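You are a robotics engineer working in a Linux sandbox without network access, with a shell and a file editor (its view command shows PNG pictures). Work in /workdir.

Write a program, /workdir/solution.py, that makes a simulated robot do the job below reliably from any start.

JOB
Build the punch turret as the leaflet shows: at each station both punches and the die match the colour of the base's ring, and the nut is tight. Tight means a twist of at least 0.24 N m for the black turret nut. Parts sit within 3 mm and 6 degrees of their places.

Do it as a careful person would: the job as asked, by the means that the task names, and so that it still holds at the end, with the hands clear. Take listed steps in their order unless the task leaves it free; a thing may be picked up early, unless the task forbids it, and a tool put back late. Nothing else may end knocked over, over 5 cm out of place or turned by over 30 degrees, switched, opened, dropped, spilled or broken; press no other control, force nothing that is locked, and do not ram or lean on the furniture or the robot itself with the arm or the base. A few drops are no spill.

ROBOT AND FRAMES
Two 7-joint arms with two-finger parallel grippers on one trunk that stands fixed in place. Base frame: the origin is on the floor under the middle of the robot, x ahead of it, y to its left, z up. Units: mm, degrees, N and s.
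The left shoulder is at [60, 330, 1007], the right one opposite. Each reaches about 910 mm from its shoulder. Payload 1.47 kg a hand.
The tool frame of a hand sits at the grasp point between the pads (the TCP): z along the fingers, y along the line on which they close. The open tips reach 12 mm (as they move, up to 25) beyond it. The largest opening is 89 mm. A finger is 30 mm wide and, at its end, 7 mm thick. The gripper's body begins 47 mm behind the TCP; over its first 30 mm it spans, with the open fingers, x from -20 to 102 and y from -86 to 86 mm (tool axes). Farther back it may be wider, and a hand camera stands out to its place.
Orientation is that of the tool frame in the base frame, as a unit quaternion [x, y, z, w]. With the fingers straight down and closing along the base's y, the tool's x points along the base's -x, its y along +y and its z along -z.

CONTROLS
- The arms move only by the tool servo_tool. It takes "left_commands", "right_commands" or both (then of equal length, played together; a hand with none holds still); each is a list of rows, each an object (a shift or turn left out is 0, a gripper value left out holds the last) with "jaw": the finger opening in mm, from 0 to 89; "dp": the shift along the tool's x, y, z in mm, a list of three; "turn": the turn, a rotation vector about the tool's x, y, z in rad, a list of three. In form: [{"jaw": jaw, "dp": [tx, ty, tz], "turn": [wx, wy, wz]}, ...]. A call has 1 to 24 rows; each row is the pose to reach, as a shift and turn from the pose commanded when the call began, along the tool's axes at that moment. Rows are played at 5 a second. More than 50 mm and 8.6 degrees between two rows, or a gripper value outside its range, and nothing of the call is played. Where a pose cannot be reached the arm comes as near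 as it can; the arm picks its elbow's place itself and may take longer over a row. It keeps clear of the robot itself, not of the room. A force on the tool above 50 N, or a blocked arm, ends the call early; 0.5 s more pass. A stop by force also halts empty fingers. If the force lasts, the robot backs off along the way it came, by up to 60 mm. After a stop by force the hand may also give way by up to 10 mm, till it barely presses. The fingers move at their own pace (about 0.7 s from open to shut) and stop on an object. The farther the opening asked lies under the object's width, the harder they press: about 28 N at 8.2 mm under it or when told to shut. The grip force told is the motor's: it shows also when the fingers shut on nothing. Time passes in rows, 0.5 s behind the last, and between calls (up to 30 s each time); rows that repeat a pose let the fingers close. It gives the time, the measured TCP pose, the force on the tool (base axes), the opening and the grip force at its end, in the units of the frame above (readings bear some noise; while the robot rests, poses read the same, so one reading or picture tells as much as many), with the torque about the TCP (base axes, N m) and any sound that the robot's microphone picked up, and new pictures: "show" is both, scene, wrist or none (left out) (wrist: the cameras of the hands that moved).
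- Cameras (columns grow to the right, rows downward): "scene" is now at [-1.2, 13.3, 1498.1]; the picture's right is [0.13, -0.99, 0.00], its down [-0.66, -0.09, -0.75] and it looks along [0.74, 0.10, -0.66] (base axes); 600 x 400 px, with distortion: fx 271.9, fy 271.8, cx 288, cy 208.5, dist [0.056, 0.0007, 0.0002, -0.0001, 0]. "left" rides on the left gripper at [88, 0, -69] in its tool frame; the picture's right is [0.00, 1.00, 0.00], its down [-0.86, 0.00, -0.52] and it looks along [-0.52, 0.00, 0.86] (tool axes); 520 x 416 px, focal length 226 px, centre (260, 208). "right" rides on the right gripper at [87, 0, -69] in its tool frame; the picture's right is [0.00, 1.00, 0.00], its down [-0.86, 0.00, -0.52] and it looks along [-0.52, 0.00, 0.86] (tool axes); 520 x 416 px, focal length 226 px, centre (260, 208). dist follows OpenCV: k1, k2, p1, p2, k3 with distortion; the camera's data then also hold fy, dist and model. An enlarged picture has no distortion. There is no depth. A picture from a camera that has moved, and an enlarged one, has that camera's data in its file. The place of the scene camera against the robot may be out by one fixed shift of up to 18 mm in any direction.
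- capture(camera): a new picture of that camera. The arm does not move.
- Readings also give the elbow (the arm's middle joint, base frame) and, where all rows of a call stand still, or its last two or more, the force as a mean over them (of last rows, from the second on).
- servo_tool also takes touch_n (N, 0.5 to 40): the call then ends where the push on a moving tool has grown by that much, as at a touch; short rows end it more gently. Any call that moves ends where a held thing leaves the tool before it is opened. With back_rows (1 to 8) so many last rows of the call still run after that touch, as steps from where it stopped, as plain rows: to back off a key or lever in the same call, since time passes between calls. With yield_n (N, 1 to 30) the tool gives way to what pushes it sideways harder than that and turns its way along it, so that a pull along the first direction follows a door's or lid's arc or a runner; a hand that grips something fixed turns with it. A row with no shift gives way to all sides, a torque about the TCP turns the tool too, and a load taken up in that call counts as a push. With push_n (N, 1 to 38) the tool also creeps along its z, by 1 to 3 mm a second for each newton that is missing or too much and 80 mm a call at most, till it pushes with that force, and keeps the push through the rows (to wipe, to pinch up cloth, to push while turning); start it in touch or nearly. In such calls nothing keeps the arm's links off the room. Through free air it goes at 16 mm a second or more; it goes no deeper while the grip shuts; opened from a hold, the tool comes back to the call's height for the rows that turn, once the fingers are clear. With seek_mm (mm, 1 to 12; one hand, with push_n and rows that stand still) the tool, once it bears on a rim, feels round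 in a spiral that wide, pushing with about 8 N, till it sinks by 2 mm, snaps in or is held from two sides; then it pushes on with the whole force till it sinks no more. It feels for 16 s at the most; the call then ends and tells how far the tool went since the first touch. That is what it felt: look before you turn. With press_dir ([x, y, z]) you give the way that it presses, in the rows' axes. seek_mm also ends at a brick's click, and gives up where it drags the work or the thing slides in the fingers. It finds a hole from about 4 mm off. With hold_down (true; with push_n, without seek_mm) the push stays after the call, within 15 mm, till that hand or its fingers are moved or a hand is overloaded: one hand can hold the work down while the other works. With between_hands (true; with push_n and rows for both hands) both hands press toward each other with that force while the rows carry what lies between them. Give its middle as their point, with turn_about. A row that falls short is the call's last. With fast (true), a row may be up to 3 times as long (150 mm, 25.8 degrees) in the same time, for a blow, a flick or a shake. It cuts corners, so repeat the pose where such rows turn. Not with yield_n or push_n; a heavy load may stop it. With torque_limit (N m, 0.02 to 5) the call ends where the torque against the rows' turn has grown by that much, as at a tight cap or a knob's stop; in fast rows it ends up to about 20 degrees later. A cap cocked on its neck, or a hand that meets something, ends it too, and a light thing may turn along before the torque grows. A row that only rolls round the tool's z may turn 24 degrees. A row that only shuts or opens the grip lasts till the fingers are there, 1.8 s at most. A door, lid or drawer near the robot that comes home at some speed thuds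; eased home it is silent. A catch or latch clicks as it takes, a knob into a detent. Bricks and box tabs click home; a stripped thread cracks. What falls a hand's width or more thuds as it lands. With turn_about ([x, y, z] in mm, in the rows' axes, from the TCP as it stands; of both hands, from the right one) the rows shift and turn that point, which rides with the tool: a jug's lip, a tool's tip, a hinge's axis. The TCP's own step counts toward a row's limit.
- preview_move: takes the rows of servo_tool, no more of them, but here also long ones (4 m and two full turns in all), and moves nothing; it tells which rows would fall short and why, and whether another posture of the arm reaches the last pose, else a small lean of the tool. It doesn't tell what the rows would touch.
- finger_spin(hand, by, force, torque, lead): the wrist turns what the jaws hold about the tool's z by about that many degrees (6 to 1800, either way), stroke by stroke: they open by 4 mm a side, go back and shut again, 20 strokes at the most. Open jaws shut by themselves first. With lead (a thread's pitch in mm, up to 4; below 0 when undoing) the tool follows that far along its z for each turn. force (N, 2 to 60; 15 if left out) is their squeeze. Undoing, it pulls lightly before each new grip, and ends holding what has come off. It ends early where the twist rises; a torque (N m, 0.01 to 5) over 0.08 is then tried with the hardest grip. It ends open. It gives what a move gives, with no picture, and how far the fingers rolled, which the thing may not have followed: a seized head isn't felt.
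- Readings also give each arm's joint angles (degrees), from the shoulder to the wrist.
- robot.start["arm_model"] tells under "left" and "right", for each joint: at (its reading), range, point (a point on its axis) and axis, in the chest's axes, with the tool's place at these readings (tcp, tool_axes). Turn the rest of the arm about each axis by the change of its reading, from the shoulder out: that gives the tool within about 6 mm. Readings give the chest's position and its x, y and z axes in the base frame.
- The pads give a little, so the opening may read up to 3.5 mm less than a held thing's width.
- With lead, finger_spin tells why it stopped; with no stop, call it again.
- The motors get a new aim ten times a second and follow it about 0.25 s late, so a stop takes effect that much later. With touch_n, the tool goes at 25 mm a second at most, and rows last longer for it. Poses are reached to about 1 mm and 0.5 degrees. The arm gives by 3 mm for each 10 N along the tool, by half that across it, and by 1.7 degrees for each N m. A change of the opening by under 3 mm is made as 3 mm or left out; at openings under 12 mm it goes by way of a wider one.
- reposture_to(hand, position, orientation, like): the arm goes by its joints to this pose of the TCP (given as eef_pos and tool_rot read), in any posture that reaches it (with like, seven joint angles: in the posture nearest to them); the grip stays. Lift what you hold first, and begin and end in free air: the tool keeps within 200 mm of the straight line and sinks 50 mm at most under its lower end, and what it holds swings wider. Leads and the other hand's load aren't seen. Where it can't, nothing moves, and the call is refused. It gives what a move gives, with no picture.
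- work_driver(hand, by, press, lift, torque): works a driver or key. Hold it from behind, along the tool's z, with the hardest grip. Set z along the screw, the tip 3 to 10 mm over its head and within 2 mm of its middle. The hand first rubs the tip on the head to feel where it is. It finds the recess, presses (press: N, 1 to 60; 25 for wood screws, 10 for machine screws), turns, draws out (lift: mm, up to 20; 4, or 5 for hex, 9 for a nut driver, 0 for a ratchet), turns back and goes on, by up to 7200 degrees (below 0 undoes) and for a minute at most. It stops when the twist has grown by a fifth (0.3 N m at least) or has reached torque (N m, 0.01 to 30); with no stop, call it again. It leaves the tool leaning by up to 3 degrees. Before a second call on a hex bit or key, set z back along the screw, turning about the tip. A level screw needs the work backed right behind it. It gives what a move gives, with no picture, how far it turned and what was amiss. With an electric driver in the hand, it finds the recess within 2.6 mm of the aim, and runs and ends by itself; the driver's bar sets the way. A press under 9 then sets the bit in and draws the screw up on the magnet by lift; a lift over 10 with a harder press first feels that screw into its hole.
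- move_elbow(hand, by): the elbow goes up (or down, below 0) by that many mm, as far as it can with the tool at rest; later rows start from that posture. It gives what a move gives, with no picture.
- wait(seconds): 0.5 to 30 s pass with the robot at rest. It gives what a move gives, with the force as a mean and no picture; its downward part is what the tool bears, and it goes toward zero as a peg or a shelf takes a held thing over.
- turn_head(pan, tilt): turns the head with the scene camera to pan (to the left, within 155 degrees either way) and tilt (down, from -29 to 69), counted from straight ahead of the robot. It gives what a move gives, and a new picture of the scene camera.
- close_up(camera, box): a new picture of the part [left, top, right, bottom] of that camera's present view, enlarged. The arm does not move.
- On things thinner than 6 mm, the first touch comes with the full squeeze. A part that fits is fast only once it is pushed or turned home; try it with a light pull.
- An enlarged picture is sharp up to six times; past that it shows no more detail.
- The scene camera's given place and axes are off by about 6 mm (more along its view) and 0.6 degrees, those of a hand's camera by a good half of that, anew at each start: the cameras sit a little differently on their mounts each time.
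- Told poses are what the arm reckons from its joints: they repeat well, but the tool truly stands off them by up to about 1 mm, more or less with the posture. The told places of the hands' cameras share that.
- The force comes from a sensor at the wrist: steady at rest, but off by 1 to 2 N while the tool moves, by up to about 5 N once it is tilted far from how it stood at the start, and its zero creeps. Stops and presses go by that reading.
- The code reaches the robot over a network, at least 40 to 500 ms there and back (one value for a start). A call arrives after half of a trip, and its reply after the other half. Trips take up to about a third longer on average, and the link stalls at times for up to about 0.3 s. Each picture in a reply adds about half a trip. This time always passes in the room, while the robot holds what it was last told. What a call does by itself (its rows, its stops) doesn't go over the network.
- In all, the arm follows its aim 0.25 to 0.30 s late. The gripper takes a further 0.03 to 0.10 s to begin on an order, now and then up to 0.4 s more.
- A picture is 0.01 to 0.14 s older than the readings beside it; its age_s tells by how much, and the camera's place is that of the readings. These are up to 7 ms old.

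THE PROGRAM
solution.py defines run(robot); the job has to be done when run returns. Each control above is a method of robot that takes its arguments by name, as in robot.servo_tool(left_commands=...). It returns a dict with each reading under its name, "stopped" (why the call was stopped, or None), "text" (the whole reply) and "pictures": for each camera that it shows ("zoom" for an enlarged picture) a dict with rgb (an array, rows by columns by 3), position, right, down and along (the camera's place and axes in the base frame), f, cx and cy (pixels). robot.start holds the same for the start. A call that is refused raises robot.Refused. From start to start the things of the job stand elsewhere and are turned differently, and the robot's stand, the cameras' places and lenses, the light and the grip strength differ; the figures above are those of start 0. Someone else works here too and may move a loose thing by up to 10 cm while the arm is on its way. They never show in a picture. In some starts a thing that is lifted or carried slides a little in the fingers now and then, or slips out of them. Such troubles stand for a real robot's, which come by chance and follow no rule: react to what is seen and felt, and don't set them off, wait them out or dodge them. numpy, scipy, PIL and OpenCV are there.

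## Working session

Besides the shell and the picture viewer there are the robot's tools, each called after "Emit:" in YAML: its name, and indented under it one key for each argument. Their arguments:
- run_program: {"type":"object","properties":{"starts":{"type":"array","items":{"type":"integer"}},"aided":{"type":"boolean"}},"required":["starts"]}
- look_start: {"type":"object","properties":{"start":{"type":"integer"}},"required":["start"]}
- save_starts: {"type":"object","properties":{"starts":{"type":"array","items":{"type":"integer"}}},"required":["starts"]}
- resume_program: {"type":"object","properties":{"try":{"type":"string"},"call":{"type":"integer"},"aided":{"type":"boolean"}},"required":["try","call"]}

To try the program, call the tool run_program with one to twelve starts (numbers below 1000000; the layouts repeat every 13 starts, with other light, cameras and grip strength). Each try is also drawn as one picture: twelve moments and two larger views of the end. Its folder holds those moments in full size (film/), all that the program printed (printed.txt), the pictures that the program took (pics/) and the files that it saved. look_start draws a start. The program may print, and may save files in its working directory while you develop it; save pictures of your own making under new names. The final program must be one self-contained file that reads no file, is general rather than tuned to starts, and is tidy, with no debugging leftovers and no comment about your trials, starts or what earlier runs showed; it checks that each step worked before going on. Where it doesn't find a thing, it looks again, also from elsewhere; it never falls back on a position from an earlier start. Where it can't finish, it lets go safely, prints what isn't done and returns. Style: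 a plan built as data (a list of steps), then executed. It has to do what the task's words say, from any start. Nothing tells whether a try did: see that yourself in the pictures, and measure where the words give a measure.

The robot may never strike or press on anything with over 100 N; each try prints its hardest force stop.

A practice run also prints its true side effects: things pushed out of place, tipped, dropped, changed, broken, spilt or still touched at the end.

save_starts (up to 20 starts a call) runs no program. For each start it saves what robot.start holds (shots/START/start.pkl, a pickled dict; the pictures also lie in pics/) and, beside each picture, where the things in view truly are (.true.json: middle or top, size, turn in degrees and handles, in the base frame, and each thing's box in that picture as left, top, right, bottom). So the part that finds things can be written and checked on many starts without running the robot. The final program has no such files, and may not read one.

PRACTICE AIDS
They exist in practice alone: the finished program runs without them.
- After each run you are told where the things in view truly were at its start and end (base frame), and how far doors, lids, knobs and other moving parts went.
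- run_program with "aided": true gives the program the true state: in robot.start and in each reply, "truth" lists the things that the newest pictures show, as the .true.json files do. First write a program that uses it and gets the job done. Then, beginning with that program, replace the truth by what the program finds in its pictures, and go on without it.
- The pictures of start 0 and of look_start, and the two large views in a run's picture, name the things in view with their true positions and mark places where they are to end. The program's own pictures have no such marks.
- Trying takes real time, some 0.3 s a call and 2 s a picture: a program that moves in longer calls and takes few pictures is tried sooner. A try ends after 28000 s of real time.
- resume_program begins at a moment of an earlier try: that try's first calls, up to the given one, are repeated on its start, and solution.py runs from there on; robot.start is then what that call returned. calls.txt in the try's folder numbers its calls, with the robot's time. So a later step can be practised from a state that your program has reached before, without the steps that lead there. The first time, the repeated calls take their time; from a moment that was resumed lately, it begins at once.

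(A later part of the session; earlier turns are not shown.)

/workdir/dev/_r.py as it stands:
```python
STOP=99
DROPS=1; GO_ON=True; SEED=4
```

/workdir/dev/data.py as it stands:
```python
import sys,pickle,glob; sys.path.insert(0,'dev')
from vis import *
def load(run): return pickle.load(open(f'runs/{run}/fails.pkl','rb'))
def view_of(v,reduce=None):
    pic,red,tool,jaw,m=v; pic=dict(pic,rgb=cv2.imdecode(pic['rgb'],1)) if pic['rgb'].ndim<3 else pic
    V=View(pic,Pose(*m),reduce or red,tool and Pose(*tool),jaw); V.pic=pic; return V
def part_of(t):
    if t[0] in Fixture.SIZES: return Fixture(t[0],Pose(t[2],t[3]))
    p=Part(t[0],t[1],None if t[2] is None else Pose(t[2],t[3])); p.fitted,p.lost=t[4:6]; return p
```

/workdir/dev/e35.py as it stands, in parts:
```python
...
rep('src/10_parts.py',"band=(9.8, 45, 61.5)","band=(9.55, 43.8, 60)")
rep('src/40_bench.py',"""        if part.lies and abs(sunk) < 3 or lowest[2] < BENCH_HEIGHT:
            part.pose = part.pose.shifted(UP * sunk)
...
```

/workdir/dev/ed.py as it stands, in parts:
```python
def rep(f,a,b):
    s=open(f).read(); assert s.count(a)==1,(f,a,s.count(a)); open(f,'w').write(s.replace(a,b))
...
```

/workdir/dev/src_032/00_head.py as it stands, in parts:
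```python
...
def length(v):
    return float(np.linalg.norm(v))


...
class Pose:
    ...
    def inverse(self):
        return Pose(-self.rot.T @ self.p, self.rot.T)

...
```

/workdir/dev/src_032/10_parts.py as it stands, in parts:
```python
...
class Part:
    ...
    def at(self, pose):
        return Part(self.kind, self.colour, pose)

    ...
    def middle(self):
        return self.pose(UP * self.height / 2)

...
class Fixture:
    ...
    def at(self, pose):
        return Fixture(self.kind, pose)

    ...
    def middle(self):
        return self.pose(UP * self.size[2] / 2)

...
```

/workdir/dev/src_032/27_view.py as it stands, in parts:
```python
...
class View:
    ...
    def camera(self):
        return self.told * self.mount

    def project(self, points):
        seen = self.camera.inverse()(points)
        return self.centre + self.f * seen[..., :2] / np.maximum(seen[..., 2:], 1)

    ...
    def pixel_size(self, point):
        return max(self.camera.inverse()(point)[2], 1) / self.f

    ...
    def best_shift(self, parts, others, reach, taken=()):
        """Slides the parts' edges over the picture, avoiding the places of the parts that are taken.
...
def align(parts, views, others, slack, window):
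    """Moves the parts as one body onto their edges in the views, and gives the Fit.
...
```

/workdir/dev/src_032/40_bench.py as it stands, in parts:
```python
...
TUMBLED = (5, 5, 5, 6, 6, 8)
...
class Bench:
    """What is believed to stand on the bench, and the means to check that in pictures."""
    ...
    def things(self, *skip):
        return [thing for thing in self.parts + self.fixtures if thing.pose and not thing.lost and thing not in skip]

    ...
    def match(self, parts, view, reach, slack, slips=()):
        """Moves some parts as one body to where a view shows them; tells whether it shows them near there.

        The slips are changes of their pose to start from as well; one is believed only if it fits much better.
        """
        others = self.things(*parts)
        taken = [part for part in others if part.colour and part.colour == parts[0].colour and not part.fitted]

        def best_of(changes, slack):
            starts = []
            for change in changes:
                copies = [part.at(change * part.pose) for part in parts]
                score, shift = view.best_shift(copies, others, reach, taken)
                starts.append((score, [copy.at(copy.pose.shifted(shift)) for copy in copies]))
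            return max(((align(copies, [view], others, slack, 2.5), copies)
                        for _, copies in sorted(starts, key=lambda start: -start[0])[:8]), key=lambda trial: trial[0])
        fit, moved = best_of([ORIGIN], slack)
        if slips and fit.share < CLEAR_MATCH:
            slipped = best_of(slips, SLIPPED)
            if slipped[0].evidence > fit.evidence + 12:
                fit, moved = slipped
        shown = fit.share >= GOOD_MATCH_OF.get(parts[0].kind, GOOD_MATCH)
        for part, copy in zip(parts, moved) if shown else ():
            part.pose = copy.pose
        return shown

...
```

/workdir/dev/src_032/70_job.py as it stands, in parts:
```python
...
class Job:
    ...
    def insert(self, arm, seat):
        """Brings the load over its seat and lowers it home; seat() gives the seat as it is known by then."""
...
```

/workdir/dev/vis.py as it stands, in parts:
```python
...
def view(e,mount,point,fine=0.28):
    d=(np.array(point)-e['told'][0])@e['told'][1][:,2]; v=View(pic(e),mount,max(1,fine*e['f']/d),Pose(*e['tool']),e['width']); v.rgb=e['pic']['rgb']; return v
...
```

```bash
cd /workdir; cut -c1-200 runs/032_start57/log.txt | grep -n -B8 -A10 "is not where" | head -90
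```

```text
65-  INJECT at [ 536. -226. 1012.] [-21.  23. -32.]
66-SETBACK #191 t250 the red lower punch slipped out of the right hand
67-  [41] hunt #199 red lower punch [(0.66, 55, [480, -254, 909], 91), (0.66, 55, [480, -254, 908], 91)] [([566, -208, 943], 0), ([480, -253, 909], 93)]
68-  [42] hunt #202 red lower punch [(0.78, 98, [480, -253, 909], 91), (0.78, 96, [480, -254, 908], 93)] [([566, -208, 943], 0), ([480, -253, 909], 93)]
69-  [43] hunt #206 red lower punch [(0.78, 98, [480, -253, 909], 91), (0.78, 97, [480, -253, 909], 92)] [([566, -208, 943], 0), ([480, -253, 909], 93)]
70-  confirm True [ 480. -253.  909.] lean92 dir173 err[ 0.  -0.1  0.5] tilt93
71-  [44] #211 red lower punch 0.73/84  d [-1.8 -0.1 -0.6] lean92.4  err[-1.7 -0.3 -0.7] tilt93
72-  [45] #214 red lower punch 0.16/-106 NO d [-31.9   3.9  -1.3] lean92.8  err[-33.6   3.8  -2.4] tilt93
73:SETBACK #214 t296 the red lower punch is not where it was
74-  [46] hunt #223 red lower punch [(0.6, 37, [480, -253, 909], 91), (0.57, 25, [480, -253, 909], 90)] [([566, -208, 943], 0), ([480, -253, 909], 93)]
75-  [47] hunt #226 red lower punch [(0.73, 80, [481, -254, 908], 93), (0.72, 77, [480, -253, 909], 91)] [([566, -208, 943], 0), ([480, -253, 909], 93)]
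76-  [48] hunt #230 red lower punch [(0.78, 92, [480, -253, 909], 92), (0.77, 89, [480, -253, 909], 92)] [([566, -208, 943], 0), ([480, -253, 909], 93)]
77-  confirm True [ 480. -253.  909.] lean92 dir173 err[-0.2 -0.3  0.4] tilt93
78-  relay 0 None
79-  shove ('right', np.float64(22.4), array([ 558., -263.,  933.]), array([ 0.,  0., -1.]), array([-35.,  14.,   0.]))
80-  [49] hunt #243 red lower punch [(0.66, 58, [464, -251, 906], 91), (0.6, 36, [467, -251, 905], 86)] [([566, -208, 943], 0), ([464, -251, 908], 93)]
81-  [50] hunt #246 red lower punch [(0.76, 98, [464, -252, 908], 92), (0.77, 97, [464, -251, 908], 92)] [([566, -208, 943], 0), ([464, -251, 908], 93)]
82-  [51] hunt #249 red lower punch [(0.69, 74, [464, -252, 908], 92), (0.68, 70, [464, -251, 908], 93)] [([566, -208, 943], 0), ([464, -251, 908], 93)]
83-  confirm True [ 464. -251.  909.] lean92 dir178 err[ 0.2 -0.5  1. ] tilt93
84-  [52] #254 red lower punch 0.74/88  d [-1.9 -1.  -0.6] lean93.0  err[-1.7 -1.3 -0.1] tilt93
85-  [53] #257 red lower punch 0.21/-90 NO d [-30.9   1.4   0.1] lean92.7  err[-32.5   0.6   0.2] tilt93
86:SETBACK #257 t392 the red lower punch is not where it was
87-  [54] hunt #268 red lower punch [(0.7, 76, [465, -252, 907], 92), (0.58, 32, [464, -252, 908], 90)] [([566, -208, 943], 0), ([464, -251, 908], 93)]
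88-  [55] hunt #271 red lower punch [(0.77, 104, [465, -252, 907], 94), (0.78, 103, [465, -252, 908], 92)] [([566, -208, 943], 0), ([464, -251, 908], 93)]
89-  [56] hunt #275 red lower punch [(0.68, 73, [464, -252, 908], 92), (0.67, 67, [465, -251, 907], 94)] [([566, -208, 943], 0), ([464, -251, 908], 93)]
90-  confirm True [ 464. -252.  909.] lean93 dir177 err[ 0.3 -0.8  0.7] tilt93
91-  [57] #280 red lower punch 0.77/105  d [-1.8 -0.3 -0.8] lean92.8  err[-1.4 -1.2  0.1] tilt93
92-  [58] #283 red lower punch 0.76/96  d [-0.1 -0.  -0. ] lean93.0  err[-1.6 -1.2 -0.1] tilt93
93-  grip right w18.8 h-2 c15.9 [  19  -28   -9  162  -39   17 -133]
94-  [59] #289 red lower punch 0.68/45  d [ 1.  -0.2 -0.2] lean93.0  err[-1.1 -1.  -0.2] tilt93
95-  [60] #296 red lower punch 0.61/26  d [ 0.6 -0.5  0.8] lean0.2  err[-0.4 -0.4  0.7] tilt0
96-  [61] #296 base 0.97/498  d [ 0.5 -0.4 -0.2] lean0.1 yaw-5.7 err[ 0.2 -0.5  0.1] tilt0 dyaw0.3
--
166-  [114] #502 red die 0.99/146  d [-0.1  0.1  0. ] lean0.2  err[0.6 0.3 0. ] tilt0
167-  [115] #502 die table 0.83/336  d [-0.2  0.   0. ] lean0.1 yaw-6.2 err[0.4 0.3 0.8] tilt0 dyaw-0.2
168-  [116] #508 red die 0.99/142  d [-0.1  0.   0.4] lean0.2  err[ 0.  -0.2  0.6] tilt0
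169-  seated True over 7.2 drop 7.0 h39
170-  [117] #513 die table 0.85/374  d [-0.1 -0.5  0.4] lean0.2 yaw-6.2 err[ 0.3 -0.2  1.2] tilt0 dyaw-0.2
171-  [118] #513 red die 1.00/163  d [ 0.2  0.3 -0.3] lean0.0  err[-0.2 -0.4  0.5] tilt0
172-== 13 fit the die at the far left #513 t715 real1126
173-  [119] #521 red die 0.06/-147 NO d [3.  7.1 0.2] lean0.0  err[ 18.5 -11.7   0.3] tilt0
174:SETBACK #521 t730 the red die is not where it was
175-  [120] hunt #531 red die [(0.99, 166, [474, -193, 907], 0), (0.99, 164, [473, -196, 910], 25)] [([475, -193, 909], 0), ([546, 65, 992], 0)]
176-  [121] hunt #534 red die [(0.99, 165, [475, -192, 909], 0), (0.99, 163, [475, -197, 910], 27)] [([475, -193, 909], 0), ([546, 65, 992], 0)]
177-  [122] hunt #540 red die [(0.99, 166, [475, -193, 909], 0), (0.99, 165, [478, -190, 910], 24)] [([475, -193, 909], 0), ([546, 65, 992], 0)]
178-  confirm True [ 475. -193.  907.] lean0 dir0 err[ 0.1  0.1 -1.6] tilt0
179-  [123] #547 red die 0.99/163  d [-0.5  0.3  1.7] lean0.0  err[-0.4  0.4  0.1] tilt0
180-  [124] #550 red die 0.99/166  d [-0.   0.1  0. ] lean0.0  err[-0.4  0.5  0.2] tilt0
181-  grip left w30.0 h-90 c9.7 [  18   25   28  109   84   31 -120]
182-  [125] #554 red die 0.99/146  d [-0.9 -0.3 -0. ] lean0.0  err[-0.8  0.2 -0. ] tilt0
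183-  [126] #564 red die 0.99/148  d [-0.3 -0.3  0.1] lean0.4  err[-0.6  0.4  0.6] tilt0
184-  [127] #564 die table 0.82/384  d [-0.4  1.6 -0.3] lean0.1 yaw-6.1 err[-0.1  1.4  0.8] tilt0 dyaw-0.1
```

```bash
cd /workdir; python3 dev/ims.py 032_start57 44 45 52 53 57 58; cat src/27_view.py
```

```text
# A cue names the channel in which an edge shows, and its sign there: log brightness, red against green,
# blue against yellow, and either ring colour.  The last one stands for a step in any channel.
CUES = {'dark': (0, -1), 'red': (1, 1), 'green': (1, -1), 'blue': (2, 1), 'brass': (2, -1), 'ring': (3, 1),
        'any': (4, 1)}
FAINTEST_STEP = np.array([0.016, 4.5, 4.0, 4.5], np.float32)
CUE_WEIGHT = np.array([1.0, 2.5, 1.5, 2.5, 1.0])
DIRECTIONS = 16
FINEST_PIXEL = 0.3
JOINT_SLACK = 0.12


class View:
    """A picture, reduced by some factor, with its camera; mount corrects the camera's told pose."""

    def __init__(self, picture, mount, reduce=1.0, tool=None, jaw=0):
        axes = np.array([picture['right'], picture['down'], picture['along']]).T
        self.told, self.mount = Pose(picture['position'], Rot.from_matrix(axes).as_matrix()), mount
        rgb = cv2.resize(np.float32(picture['rgb']), None, fx=1 / reduce, fy=1 / reduce, interpolation=cv2.INTER_AREA)
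        self.f, self.centre = picture['f'] / reduce, np.array([picture['cx'], picture['cy']]) / reduce - 0.5
        self.size = np.array(rgb.shape[1::-1])
        r, g, b = cv2.split(cv2.GaussianBlur(rgb, (0, 0), 0.9))
        tint = r + b - 2 * g
        self.channels = np.dstack([np.log((r + g + b) / 3 + 15), tint, b - r, abs(tint)]) / FAINTEST_STEP
        self.free = np.zeros(rgb.shape[:2], np.uint8)
        self.free[3:-3, 3:-3] = 1
        self.maps = {}
        if tool is not None:
            self.mask_hand(tool, jaw)

    @property
    def camera(self):
        return self.told * self.mount

    def project(self, points):
        seen = self.camera.inverse()(points)
        return self.centre + self.f * seen[..., :2] / np.maximum(seen[..., 2:], 1)

    def rays(self, pixels):
        flat = (np.asarray(pixels) - self.centre) / self.f
        return np.concatenate([flat, np.ones_like(flat[..., :1])], -1) @ self.camera.rot.T

    def pixel_size(self, point):
        return max(self.camera.inverse()(point)[2], 1) / self.f

    def shows(self, pixels):
        x, y = np.clip(np.round(pixels), 0, self.size - 1).astype(int).T
        return self.free[y, x] > 0

    def sample(self, pixels):
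        return cv2.remap(self.channels, np.float32(pixels), None, cv2.INTER_LINEAR, borderMode=cv2.BORDER_REPLICATE)

    def mask_hand(self, tool, jaw):
        corners = np.array(list(product((-1, 1), repeat=3)))
        for start, start_half, end, end_half in (*finger_blocks(jaw), BODY_BLOCKS[0]):
            points = np.vstack([start + corners * (start_half + 0.8), end + corners * (end_half + 0.8)])
            outline = cv2.convexHull(np.int32(self.project(tool(points))))
            cv2.fillConvexPoly(self.free, outline, 0)

    def edges(self, parts, others):
        """The visible edge points of some parts: points, pixels, normals in the picture, cues and weights."""
        eye = self.camera.p
        rows = np.vstack([part.edges(eye) for part in parts])
        rows = rows[self.shows(self.project(rows[:, :3]))]
        for part in (*parts, *others):
            rows = rows[~part.hides(rows[:, :3], eye)]
        points, pixels, cues = rows[:, :3], self.project(rows[:, :3]), rows[:, 9].astype(int)
        normals = unit(self.project(points + 0.1 * rows[:, 3:6]) - pixels)[:, ::-1] * [1, -1]
        side = ((self.project(points + 0.02 * rows[:, 6:9]) - pixels) * normals).sum(1)
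        broadside = np.linalg.norm(np.cross(rows[:, 3:6], unit(points - eye)), axis=1)
        return points, pixels, normals * np.where(side < 0, -1, 1)[:, None], cues, CUE_WEIGHT[cues] * broadside

    def response(self, cue, direction):
        """How well each pixel's surroundings show an edge of one cue and direction, from 0 to 1."""
        if not self.maps:
            gx, gy = (cv2.Sobel(self.channels, cv2.CV_32F, *order) / 8 for order in ((1, 0), (0, 1)))
            length = np.maximum(np.hypot(gx, gy), 1.5)
            self.maps['gradient'] = gx / length, gy / length
        if (cue, direction) not in self.maps:
            gx, gy = self.maps['gradient']
            c, s, _ = np.float32(compass(direction * 360 / DIRECTIONS))
            fit = abs(c * gx[..., :3] + s * gy[..., :3]).max(2) if cue == 4 else c * gx[..., cue] + s * gy[..., cue]
            self.maps[cue, direction] = cv2.dilate(np.maximum(fit, 0) ** 5, np.ones((3, 3)))
        return self.maps[cue, direction]

    def best_shift(self, parts, others, reach, taken=()):
        """Slides the parts' edges over the picture, avoiding the places of the parts that are taken.

        Gives the best match and its shift at constant height.
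        """
        _, pixels, normals, cues, weights = self.edges(parts, others)
        if len(cues) < 15:
            return 0.0, np.zeros(3)
        middle = parts[0].middle
        n = int(reach / self.pixel_size(middle)) + 1
        total = np.zeros((2 * n + 1, 2 * n + 1), np.float32)
        directions = np.round(bearing(normals.T) * DIRECTIONS / 360).astype(int) % DIRECTIONS
        for (x, y), cue, direction, weight in zip(np.round(pixels).astype(int), cues, directions, np.float32(weights)):
            patch = self.response(cue, direction)[max(y - n, 0):y + n + 1, max(x - n, 0):x + n + 1]
            top, left = max(n - y, 0), max(n - x, 0)
            total[top:top + patch.shape[0], left:left + patch.shape[1]] += weight * patch
        for part in taken:
            where = self.project(part.middle) - self.project(middle) + n
            cv2.circle(total, np.int32(where).tolist(), int(1.4 * part.radius / self.pixel_size(middle)), 0, -1)
        _, best, _, where = cv2.minMaxLoc(cv2.GaussianBlur(total, (0, 0), 0.8))
        ray = self.rays(self.project(middle) + where - n)
        shift = self.camera.p + ray * (middle[2] - self.camera.p[2]) / min(ray[2], -0.1) - middle
        return best / (weights.sum() + 10), shift

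    def measure(self, parts, others, window):
        """Finds the picture's edges near the parts': points, normals of the edges' sight planes, weights, clarity."""
        points, pixels, normals, cues, weights = self.edges(parts, others)
        if not len(cues):
            return points, points, weights, weights
        n, tangents = int(max(window / self.pixel_size(parts[0].middle), 2.5)) + 1, normals[:, ::-1] * [1, -1]
        lines = pixels[:, None] + normals[:, None] * np.arange(-n - 2, n + 3)[:, None]
        left, right = (self.sample(lines + side * tangents[:, None]) for side in (-1, 1))

        def of_cue(steps):
            return np.dstack([steps, np.linalg.norm(steps[..., :3], axis=2)])[np.arange(len(cues)), :, cues]
        steps = of_cue((left + right)[:, 2:] - (left + right)[:, :-2]) / 4
        square_on = steps[:, 1:-1] ** 2 / (steps[:, 1:-1] ** 2 + of_cue((right - left)[:, 2:-2] / 2) ** 2 + 1e-9)
        # On a log scale a dark thing looks thinner than it is, so its steps are taken back to plain brightness.
        light = np.exp(FAINTEST_STEP[0] * (left + right)[:, 1:-1, 0] / 2 * (cues[:, None] == CUES['dark'][0]))
        steps *= light / light.mean(1, keepdims=True)
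        before, here, after = steps[:, :-2], steps[:, 1:-1], steps[:, 2:]
        clarity = ((here >= before) & (here > after)) * np.clip(here - 0.5, 0, 1) * square_on ** 2
        nearness = np.exp(-(np.arange(-n, n + 1) / n) ** 2)
        best = np.arange(len(cues)), np.argmax(clarity * np.sqrt(abs(here)) * nearness, 1)
        bend = np.minimum(before[best] - 2 * here[best] + after[best], -1e-6)
        offsets = best[1] - n + np.clip((before[best] - after[best]) / (2 * bend), -1, 1)
        found = pixels + normals * offsets[:, None]
        return points, unit(np.cross(self.rays(found), self.rays(found + tangents))), weights, clarity[best]


# How well a pose explains a picture: the edges found less those missed, and the share found.
Fit = namedtuple('Fit', 'evidence share')


def crossing(views, points):
    """Where the lines of sight from some views through some points meet."""
    across = [np.eye(3) - np.outer(*2 * [unit(point - view.camera.p)]) for view, point in zip(views, points)]
    return np.linalg.solve(sum(across), sum(a @ point for a, point in zip(across, points)))


def align(parts, views, others, slack, window):
    """Moves the parts as one body onto their edges in the views, and gives the Fit.

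    slack is the expected error of their pose: three shifts and three turns.
    """
    pivot = parts[0].middle
    stiffness = (np.array(slack) * np.repeat([1, np.pi / 180], 3)) ** -2.0
    total = np.zeros(6)
    for reach in (window, window, *np.geomspace(window, 0.9, 5)[1:], 0.9):
        normal, pull = np.diag(stiffness), -stiffness * total
        hits = visible = 0.0
        for view in views:
            points, planes, weights, clarity = view.measure(parts, others, reach)
            miss = (planes * (points - view.camera.p)).sum(1)
            grain = max(0.3, 0.5 * view.pixel_size(pivot))
            rows = np.hstack([planes, np.cross(points - pivot, planes)])
            trust = clarity * weights / (1 + (miss / max(grain, reach / 2)) ** 2) ** 2 / grain ** 2 / 4
            normal += rows.T @ (rows * trust[:, None])
            pull -= rows.T @ (trust * miss)
            hits += (weights * clarity / (1 + (miss / (1.3 * grain)) ** 4)).sum()
            visible += weights.sum()
        step = np.linalg.solve(normal, pull)
        total += step
        change = Pose(pivot + step[:3], turn(np.degrees(step[3:]))) * Pose(-pivot)
        for part in parts:
            part.pose = change * part.pose
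    return Fit(2 * hits - visible, hits / max(visible, 40))


# A view of the base, the base's apparent pose in it, and the camera's displacement by given errors of the joints.
Sighting = namedtuple('Sighting', 'view pose displacement', defaults=[lambda errors: ORIGIN])


def solve_mount(sightings, base, mount_slack, base_slack):
    """Fits a correction of a camera's mount, the errors of the joints' readings and the base's pose to some sightings.

    Gives all three, and the largest misfit of a station that is left.
    """
    centres = STATIONS + UP * shape_of('base', None).solids[0][2]
    seen = unit(np.vstack([view.camera.inverse()(pose(centres)) for view, pose, _ in sightings]))
    slack = np.concatenate([mount_slack, base_slack, 7 * [JOINT_SLACK]])

    def unpack(x):
        return Pose(x[:3], turn(x[3:6])), np.radians(x[10:]), base.shifted(x[6:9]).spun(x[9])

    def misfit(x):
        mount, errors, pose = unpack(x)
        cameras = [displacement(errors) * view.camera * mount for view, _, displacement in sightings]
        return np.cross(seen, np.vstack([camera.inverse()(pose(centres)) for camera in cameras])).ravel()

    best = least_squares(lambda x: np.concatenate([misfit(x) / 0.2, x / slack]), 0 * slack, x_scale=slack).x
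    return *unpack(best), abs(misfit(best)).max()
```

View /workdir/dev/a.png

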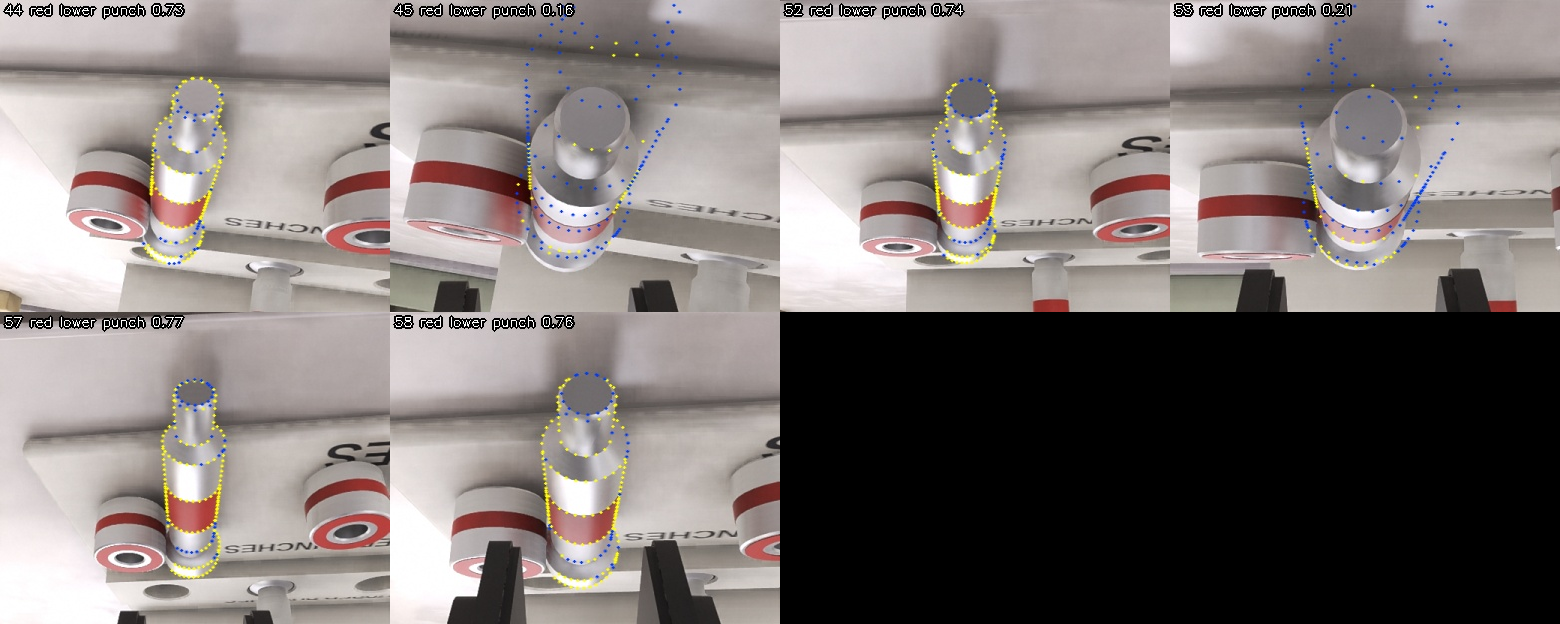

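```bash
cd /workdir; cat dev/c13.py | head -40; cat dev/off.py
```

```text
"""replay of confirm events"""
from b2 import *
import re,types,time
def events(r):
    E=None; last=[]
    for l in open(f'runs/{r}/log.txt'):
        m=re.match(r'  \[(\d+)\] hunt',l)
        if m: last.append(int(m[1]))
        if l.startswith('  confirm'):
            if 'True' in l:
                E=E or {e['no']:e for e in load(r) if e['tag']=='hunt'}; H=[E[n] for n in last if n in E and E[n]['extra'][1]==35]
                if len(H)>=2: yield H,l.strip()
            last=[]
def replay(H):
    e=H[0]; B=Bench(); B.parts=[part_of(p) for p in e['parts']]; B.base=B.parts[0]; B.fixtures=[part_of(p) for p in e['fixtures']]; B.leaflet=(B.fixtures or [None])[-1]
    part=B.parts[e['idx'][0]]; V=[view_of(h['views'][0]) for h in H]; L=Lookout(None,B,[]); arm=types.SimpleNamespace(look=lambda *a:V.pop(0)); L.go_and_see=lambda *a:V and arm
    ok=L.confirm(part,part.at(Pose(e['extra'][0][0]-UP*part.height/2))); T=[t for k in [H[-1]['truth']] for t in conv(k or []) if (t.kind,t.colour)==(part.kind,part.colour)]
    t=min(T,key=lambda t:length(t.middle-part.middle)) if T else None
    return ok,part,t
if __name__=='__main__':
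  for r in sys.argv[2:]:
    for H,l in events(r):
        if not re.search(sys.argv[1],H[0]['own'][0][0]): continue
        ok,p,t=replay(H); old=re.search(r'lean\d+',l)[0]+' '+(re.search(r'err\[.*\]',l) or [''])[0]
        print(r[:3],r[9:],H[0]['no'],p.kind[:7],ok,f'lean{p.pose.lean:.0f}',(f"err{(p.middle-t.t['centre']).round(1)} t{t.t['tilt']}" if t else p.middle.round()),'| old',re.sub(' +',' ',old),flush=True)
# offline helpers
import pickle,json,glob,numpy as np,sys
np.set_printoptions(suppress=True,linewidth=200,precision=2)
def load(*files):
    g={'__name__':'sol'}
    exec(compile(''.join(open(f).read()+'\n\n' for f in files or sorted(glob.glob('src/*.py'))),'sol','exec'),g); return g
def start(n): return pickle.load(open(f'shots/{n}/start.pkl','rb'))
```

```bash
cd /workdir; cat dev/b2.py; cat > dev/c31.py <<'E'
from b2 import *
E={e['no']:e for e in load('032_start57') if e['tag']=='match'}
for n in (45,53):
    e=E[n]; B=Bench(); B.parts=[part_of(p) for p in e['parts']]; B.base=B.parts[0]; B.fixtures=[part_of(p) for p in e['fixtures']]
    part=B.parts[e['idx'][0]]; own=part_of(e['extra'][0][0]); part.pose=own.pose; v=view_of(e['views'][0])
    others=B.things(part); taken=[p for p in others if p.colour==part.colour and not p.fitted]
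    for t in taken: print(t,t.middle.round(),round(length(v.project(t.middle)-v.project(part.middle))*v.pixel_size(part.middle),1),1.4*t.radius, round(v.camera.inverse()(t.middle)[2]), round(v.camera.inverse()(part.middle)[2]))
    print(v.best_shift([part],others,12,taken),v.best_shift([part],others,12))
    c=part.at(part.pose); print(align([c],[v],others,TUMBLED,2.5))
E
python3 dev/c31.py
```

```text
"""shape fit: python3 dev/b2.py kind"""
from data import *
import glob,os
RUNS=[os.path.basename(os.path.dirname(f)) for f in sorted(glob.glob('runs/*/fails.pkl')) if os.path.basename(os.path.dirname(f))>='026']
def items(kind,runs=RUNS,upright=True):
    out=[]
    for r in runs:
        for e in load(r):
            if e['tag']!='match' or e['own'][0][0]!=kind or not e['truth'] or e['views'][0][2] is None: continue
            own=part_of(e['own'][0]); T=[t for t in conv(e['truth']) if (t.kind,t.colour)==(own.kind,own.colour)]
            if not T: continue
            t=min(T,key=lambda t:length(t.middle-own.middle))
            if length(t.middle-own.middle)>30 or upright and t.t['tilt']>0: continue
            t.pose.p[2]=(sum(t.t['foot_top_z'])/2+t.t['centre'][2])/2-t.height/2
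            if kind in PLATES: t.pose=Pose(t.pose.p).spun(own.pose.yaw)
            v=view_of(e['views'][0]); oth=[part_of(p) for i,p in enumerate(e['parts']) if i not in e['idx'] and p[2] is not None and not p[5]]+[part_of(p) for p in e['fixtures']]
            s,d=v.best_shift([t],oth,3.5); t.pose=t.pose.shifted(d); z=t.pose.p[2]
            align([t],[v],oth,(2,2,.01,.01,.01,1),2); v.maps={}
            out.append((r,e['no'],v,t,oth))
    return out
def fit(I,shp,D,fixed=(),rounds=(1,.8,.6,.6,.6)):
    names=[k for k in D if k not in fixed]
    for win in rounds:
        A=np.eye(len(names))*2.; g=np.zeros(len(names)); sh=[]
        for r,no,v,q,oth in I:
            q.shape=shp(D,q.colour); f0=align([q],[v],oth,(1,1,.01,.01,.01,.3),1); sh.append(f0.share)
            P,pl,w,f=v.measure([q],oth,win)
            if len(P)<20: continue
            eye=v.camera.p; E0=q.edges(eye)[:,:3]; sel=np.array([np.argmin(((E0-p)**2).sum(1)) for p in P]); miss=(pl*(P-eye)).sum(1); J=[]
            for nm in names:
                D[nm]+=1e-5; q.shape=shp(D,q.colour); E1=q.edges(eye)[:,:3]; D[nm]-=1e-5
                J.append((pl*(E1-E0)[sel]).sum(1)/1e-5 if len(E1)==len(E0) else np.zeros(len(P)))
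            q.shape=shp(D,q.colour); J=np.array(J).T; J[:,abs(J).max(0)>20]=0
            t=f*w/(1+(miss/max(.25,win/2))**2)**2/.3**2/4; W=pl*t[:,None]; K=np.linalg.inv(pl.T@W+np.diag([1,1,1/.4**2]))
            A+=J.T@(J*t[:,None])-J.T@W@K@W.T@J; g-=J.T@(t*miss)-J.T@W@K@W.T@miss
        x=np.linalg.solve(A,g)
        for n,d in zip(names,x): D[n]+=d
    sd=np.sqrt(np.diag(np.linalg.inv(A))); print(' '.join(f'{k}={D[k]:.2f}({s:.2f})' for k,s in zip(names,sd)),'share',np.mean(sh).round(3),np.min(sh).round(2))
def free(I,slack=STANDING,show=True):
    R=[]
    for r,no,v,q,oth in I:
        c=q.at(q.pose); c.shape=q.shape; f=align([c],[v],oth,slack,2.5); R.append((c.pose.p[2]-q.pose.p[2],c.pose.lean,f.share,length((c.pose.p-q.pose.p)[:2])))
    R=np.array(R)
    if show: print(' '.join(f'{no}:{a:.1f}/{b:.1f}/{s:.2f}' for (r,no,*_),(a,b,s,_) in zip(I,R)))
    print('dz mean %.2f sd %.2f max %.2f | lean mean %.2f max %.2f | xy mean %.2f max %.2f| share %.2f min %.2f'%(R[:,0].mean(),R[:,0].std(),abs(R[:,0]).max(),R[:,1].mean(),R[:,1].max(),R[:,3].mean(),R[:,3].max(),R[:,2].mean(),R[:,2].min()))
def show(I,nos,H=700):
    ims=[]
    for r,no,v,q,oth in I:
        if (r,no) in nos or no in nos and r==nos[0]:
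            rgb=v.pic['rgb']; s=rgb.shape[1]/v.size[0]; P=(v.project(q.pose(q.hull()))+.5)*s
            lo=np.int32(np.maximum(P.min(0)-15,0)); hi=np.int32(P.max(0)+15)
            im=rgb[lo[1]:hi[1],lo[0]:hi[0],::-1]; k=H/im.shape[0]; im=np.ascontiguousarray(cv2.resize(im,None,fx=k,fy=k,interpolation=cv2.INTER_CUBIC)[:H])
            P,pl,w,f=v.measure([q],oth,.9); miss=(pl*(P-v.camera.p)).sum(1); g=max(.3,.5*v.pixel_size(q.middle))
            for u,ok in zip(((v.project(P)+.5)*s-lo)*k-.5,(f>.5)&(abs(miss)<1.5*g)): cv2.circle(im,(int(u[0]*8),int(u[1]*8)),18,(0,255,255) if ok else (255,60,0),-1,cv2.LINE_AA,3)
            cv2.putText(im,str(no),(4,20),0,.6,(0,0,255),2); ims.append(im)
    cv2.imwrite('dev/a.png',np.hstack(ims))
red lower punch [ 566. -209.  943.] 48.0 17.5 205 134
red die [ 491. -212.  909.] 41.0 20.72 139 134
red die [ 493. -274.  909.] 17.3 20.72 151 134
red upper punch [ 651. -205.  946.] 44.9 17.29 286 134
red upper punch [ 653. -268.  946.] 32.1 17.29 298 134
(np.float64(0.3195375545989165), array([-36.55,   4.75,   0.  ])) (np.float64(0.8063958478465134), array([-1.7 ,  0.43,  0.  ]))
Fit(evidence=np.float64(80.06884986384566), share=np.float64(0.7688809888848439))
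red lower punch [ 566. -209.  943.] 40.2 17.5 226 132
red die [ 491. -212.  909.] 34.7 20.72 158 132
red die [ 493. -274.  909.] 17.8 20.72 163 132
red upper punch [ 651. -205.  946.] 36.2 17.29 309 132
red upper punch [ 653. -268.  946.] 29.1 17.29 313 132
(np.float64(0.2897544961773446), array([-28.36,   1.61,   0.  ])) (np.float64(0.8001306312774691), array([-1.87,  0.04,  0.  ]))
Fit(evidence=np.float64(69.77440356744361), share=np.float64(0.7454513103044323))
```

```bash
cd /workdir; cat > /tmp/e.py <<'E'
import sys; sys.path.insert(0,'dev')
from ed import *
rep('src/27_view.py','''    def shows(self, pixels):
''','''    def separation(self, point, other):
        """How far apart two points look, at the distance of the first."""
        return length(self.project(other) - self.project(point)) * self.pixel_size(point)

    def shows(self, pixels):
''')
rep('src/40_bench.py','''        taken = [part for part in others if part.colour and part.colour == parts[0].colour and not part.fitted]
''','''        taken = [part for part in others if part.colour and part.colour == parts[0].colour and not part.fitted
                 and view.separation(parts[0].middle, part.middle) > 2 * part.radius]
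''')
E
python3 /tmp/e.py; awk 'length>120' src/*.py; echo "STOP=6
DROPS=(); GO_ON=True; SEED=4" > dev/_r.py; sh dev/mk.sh dev/spy.py dev/_r.py; python3 -c "import solution"
```

```text
(no output)
```

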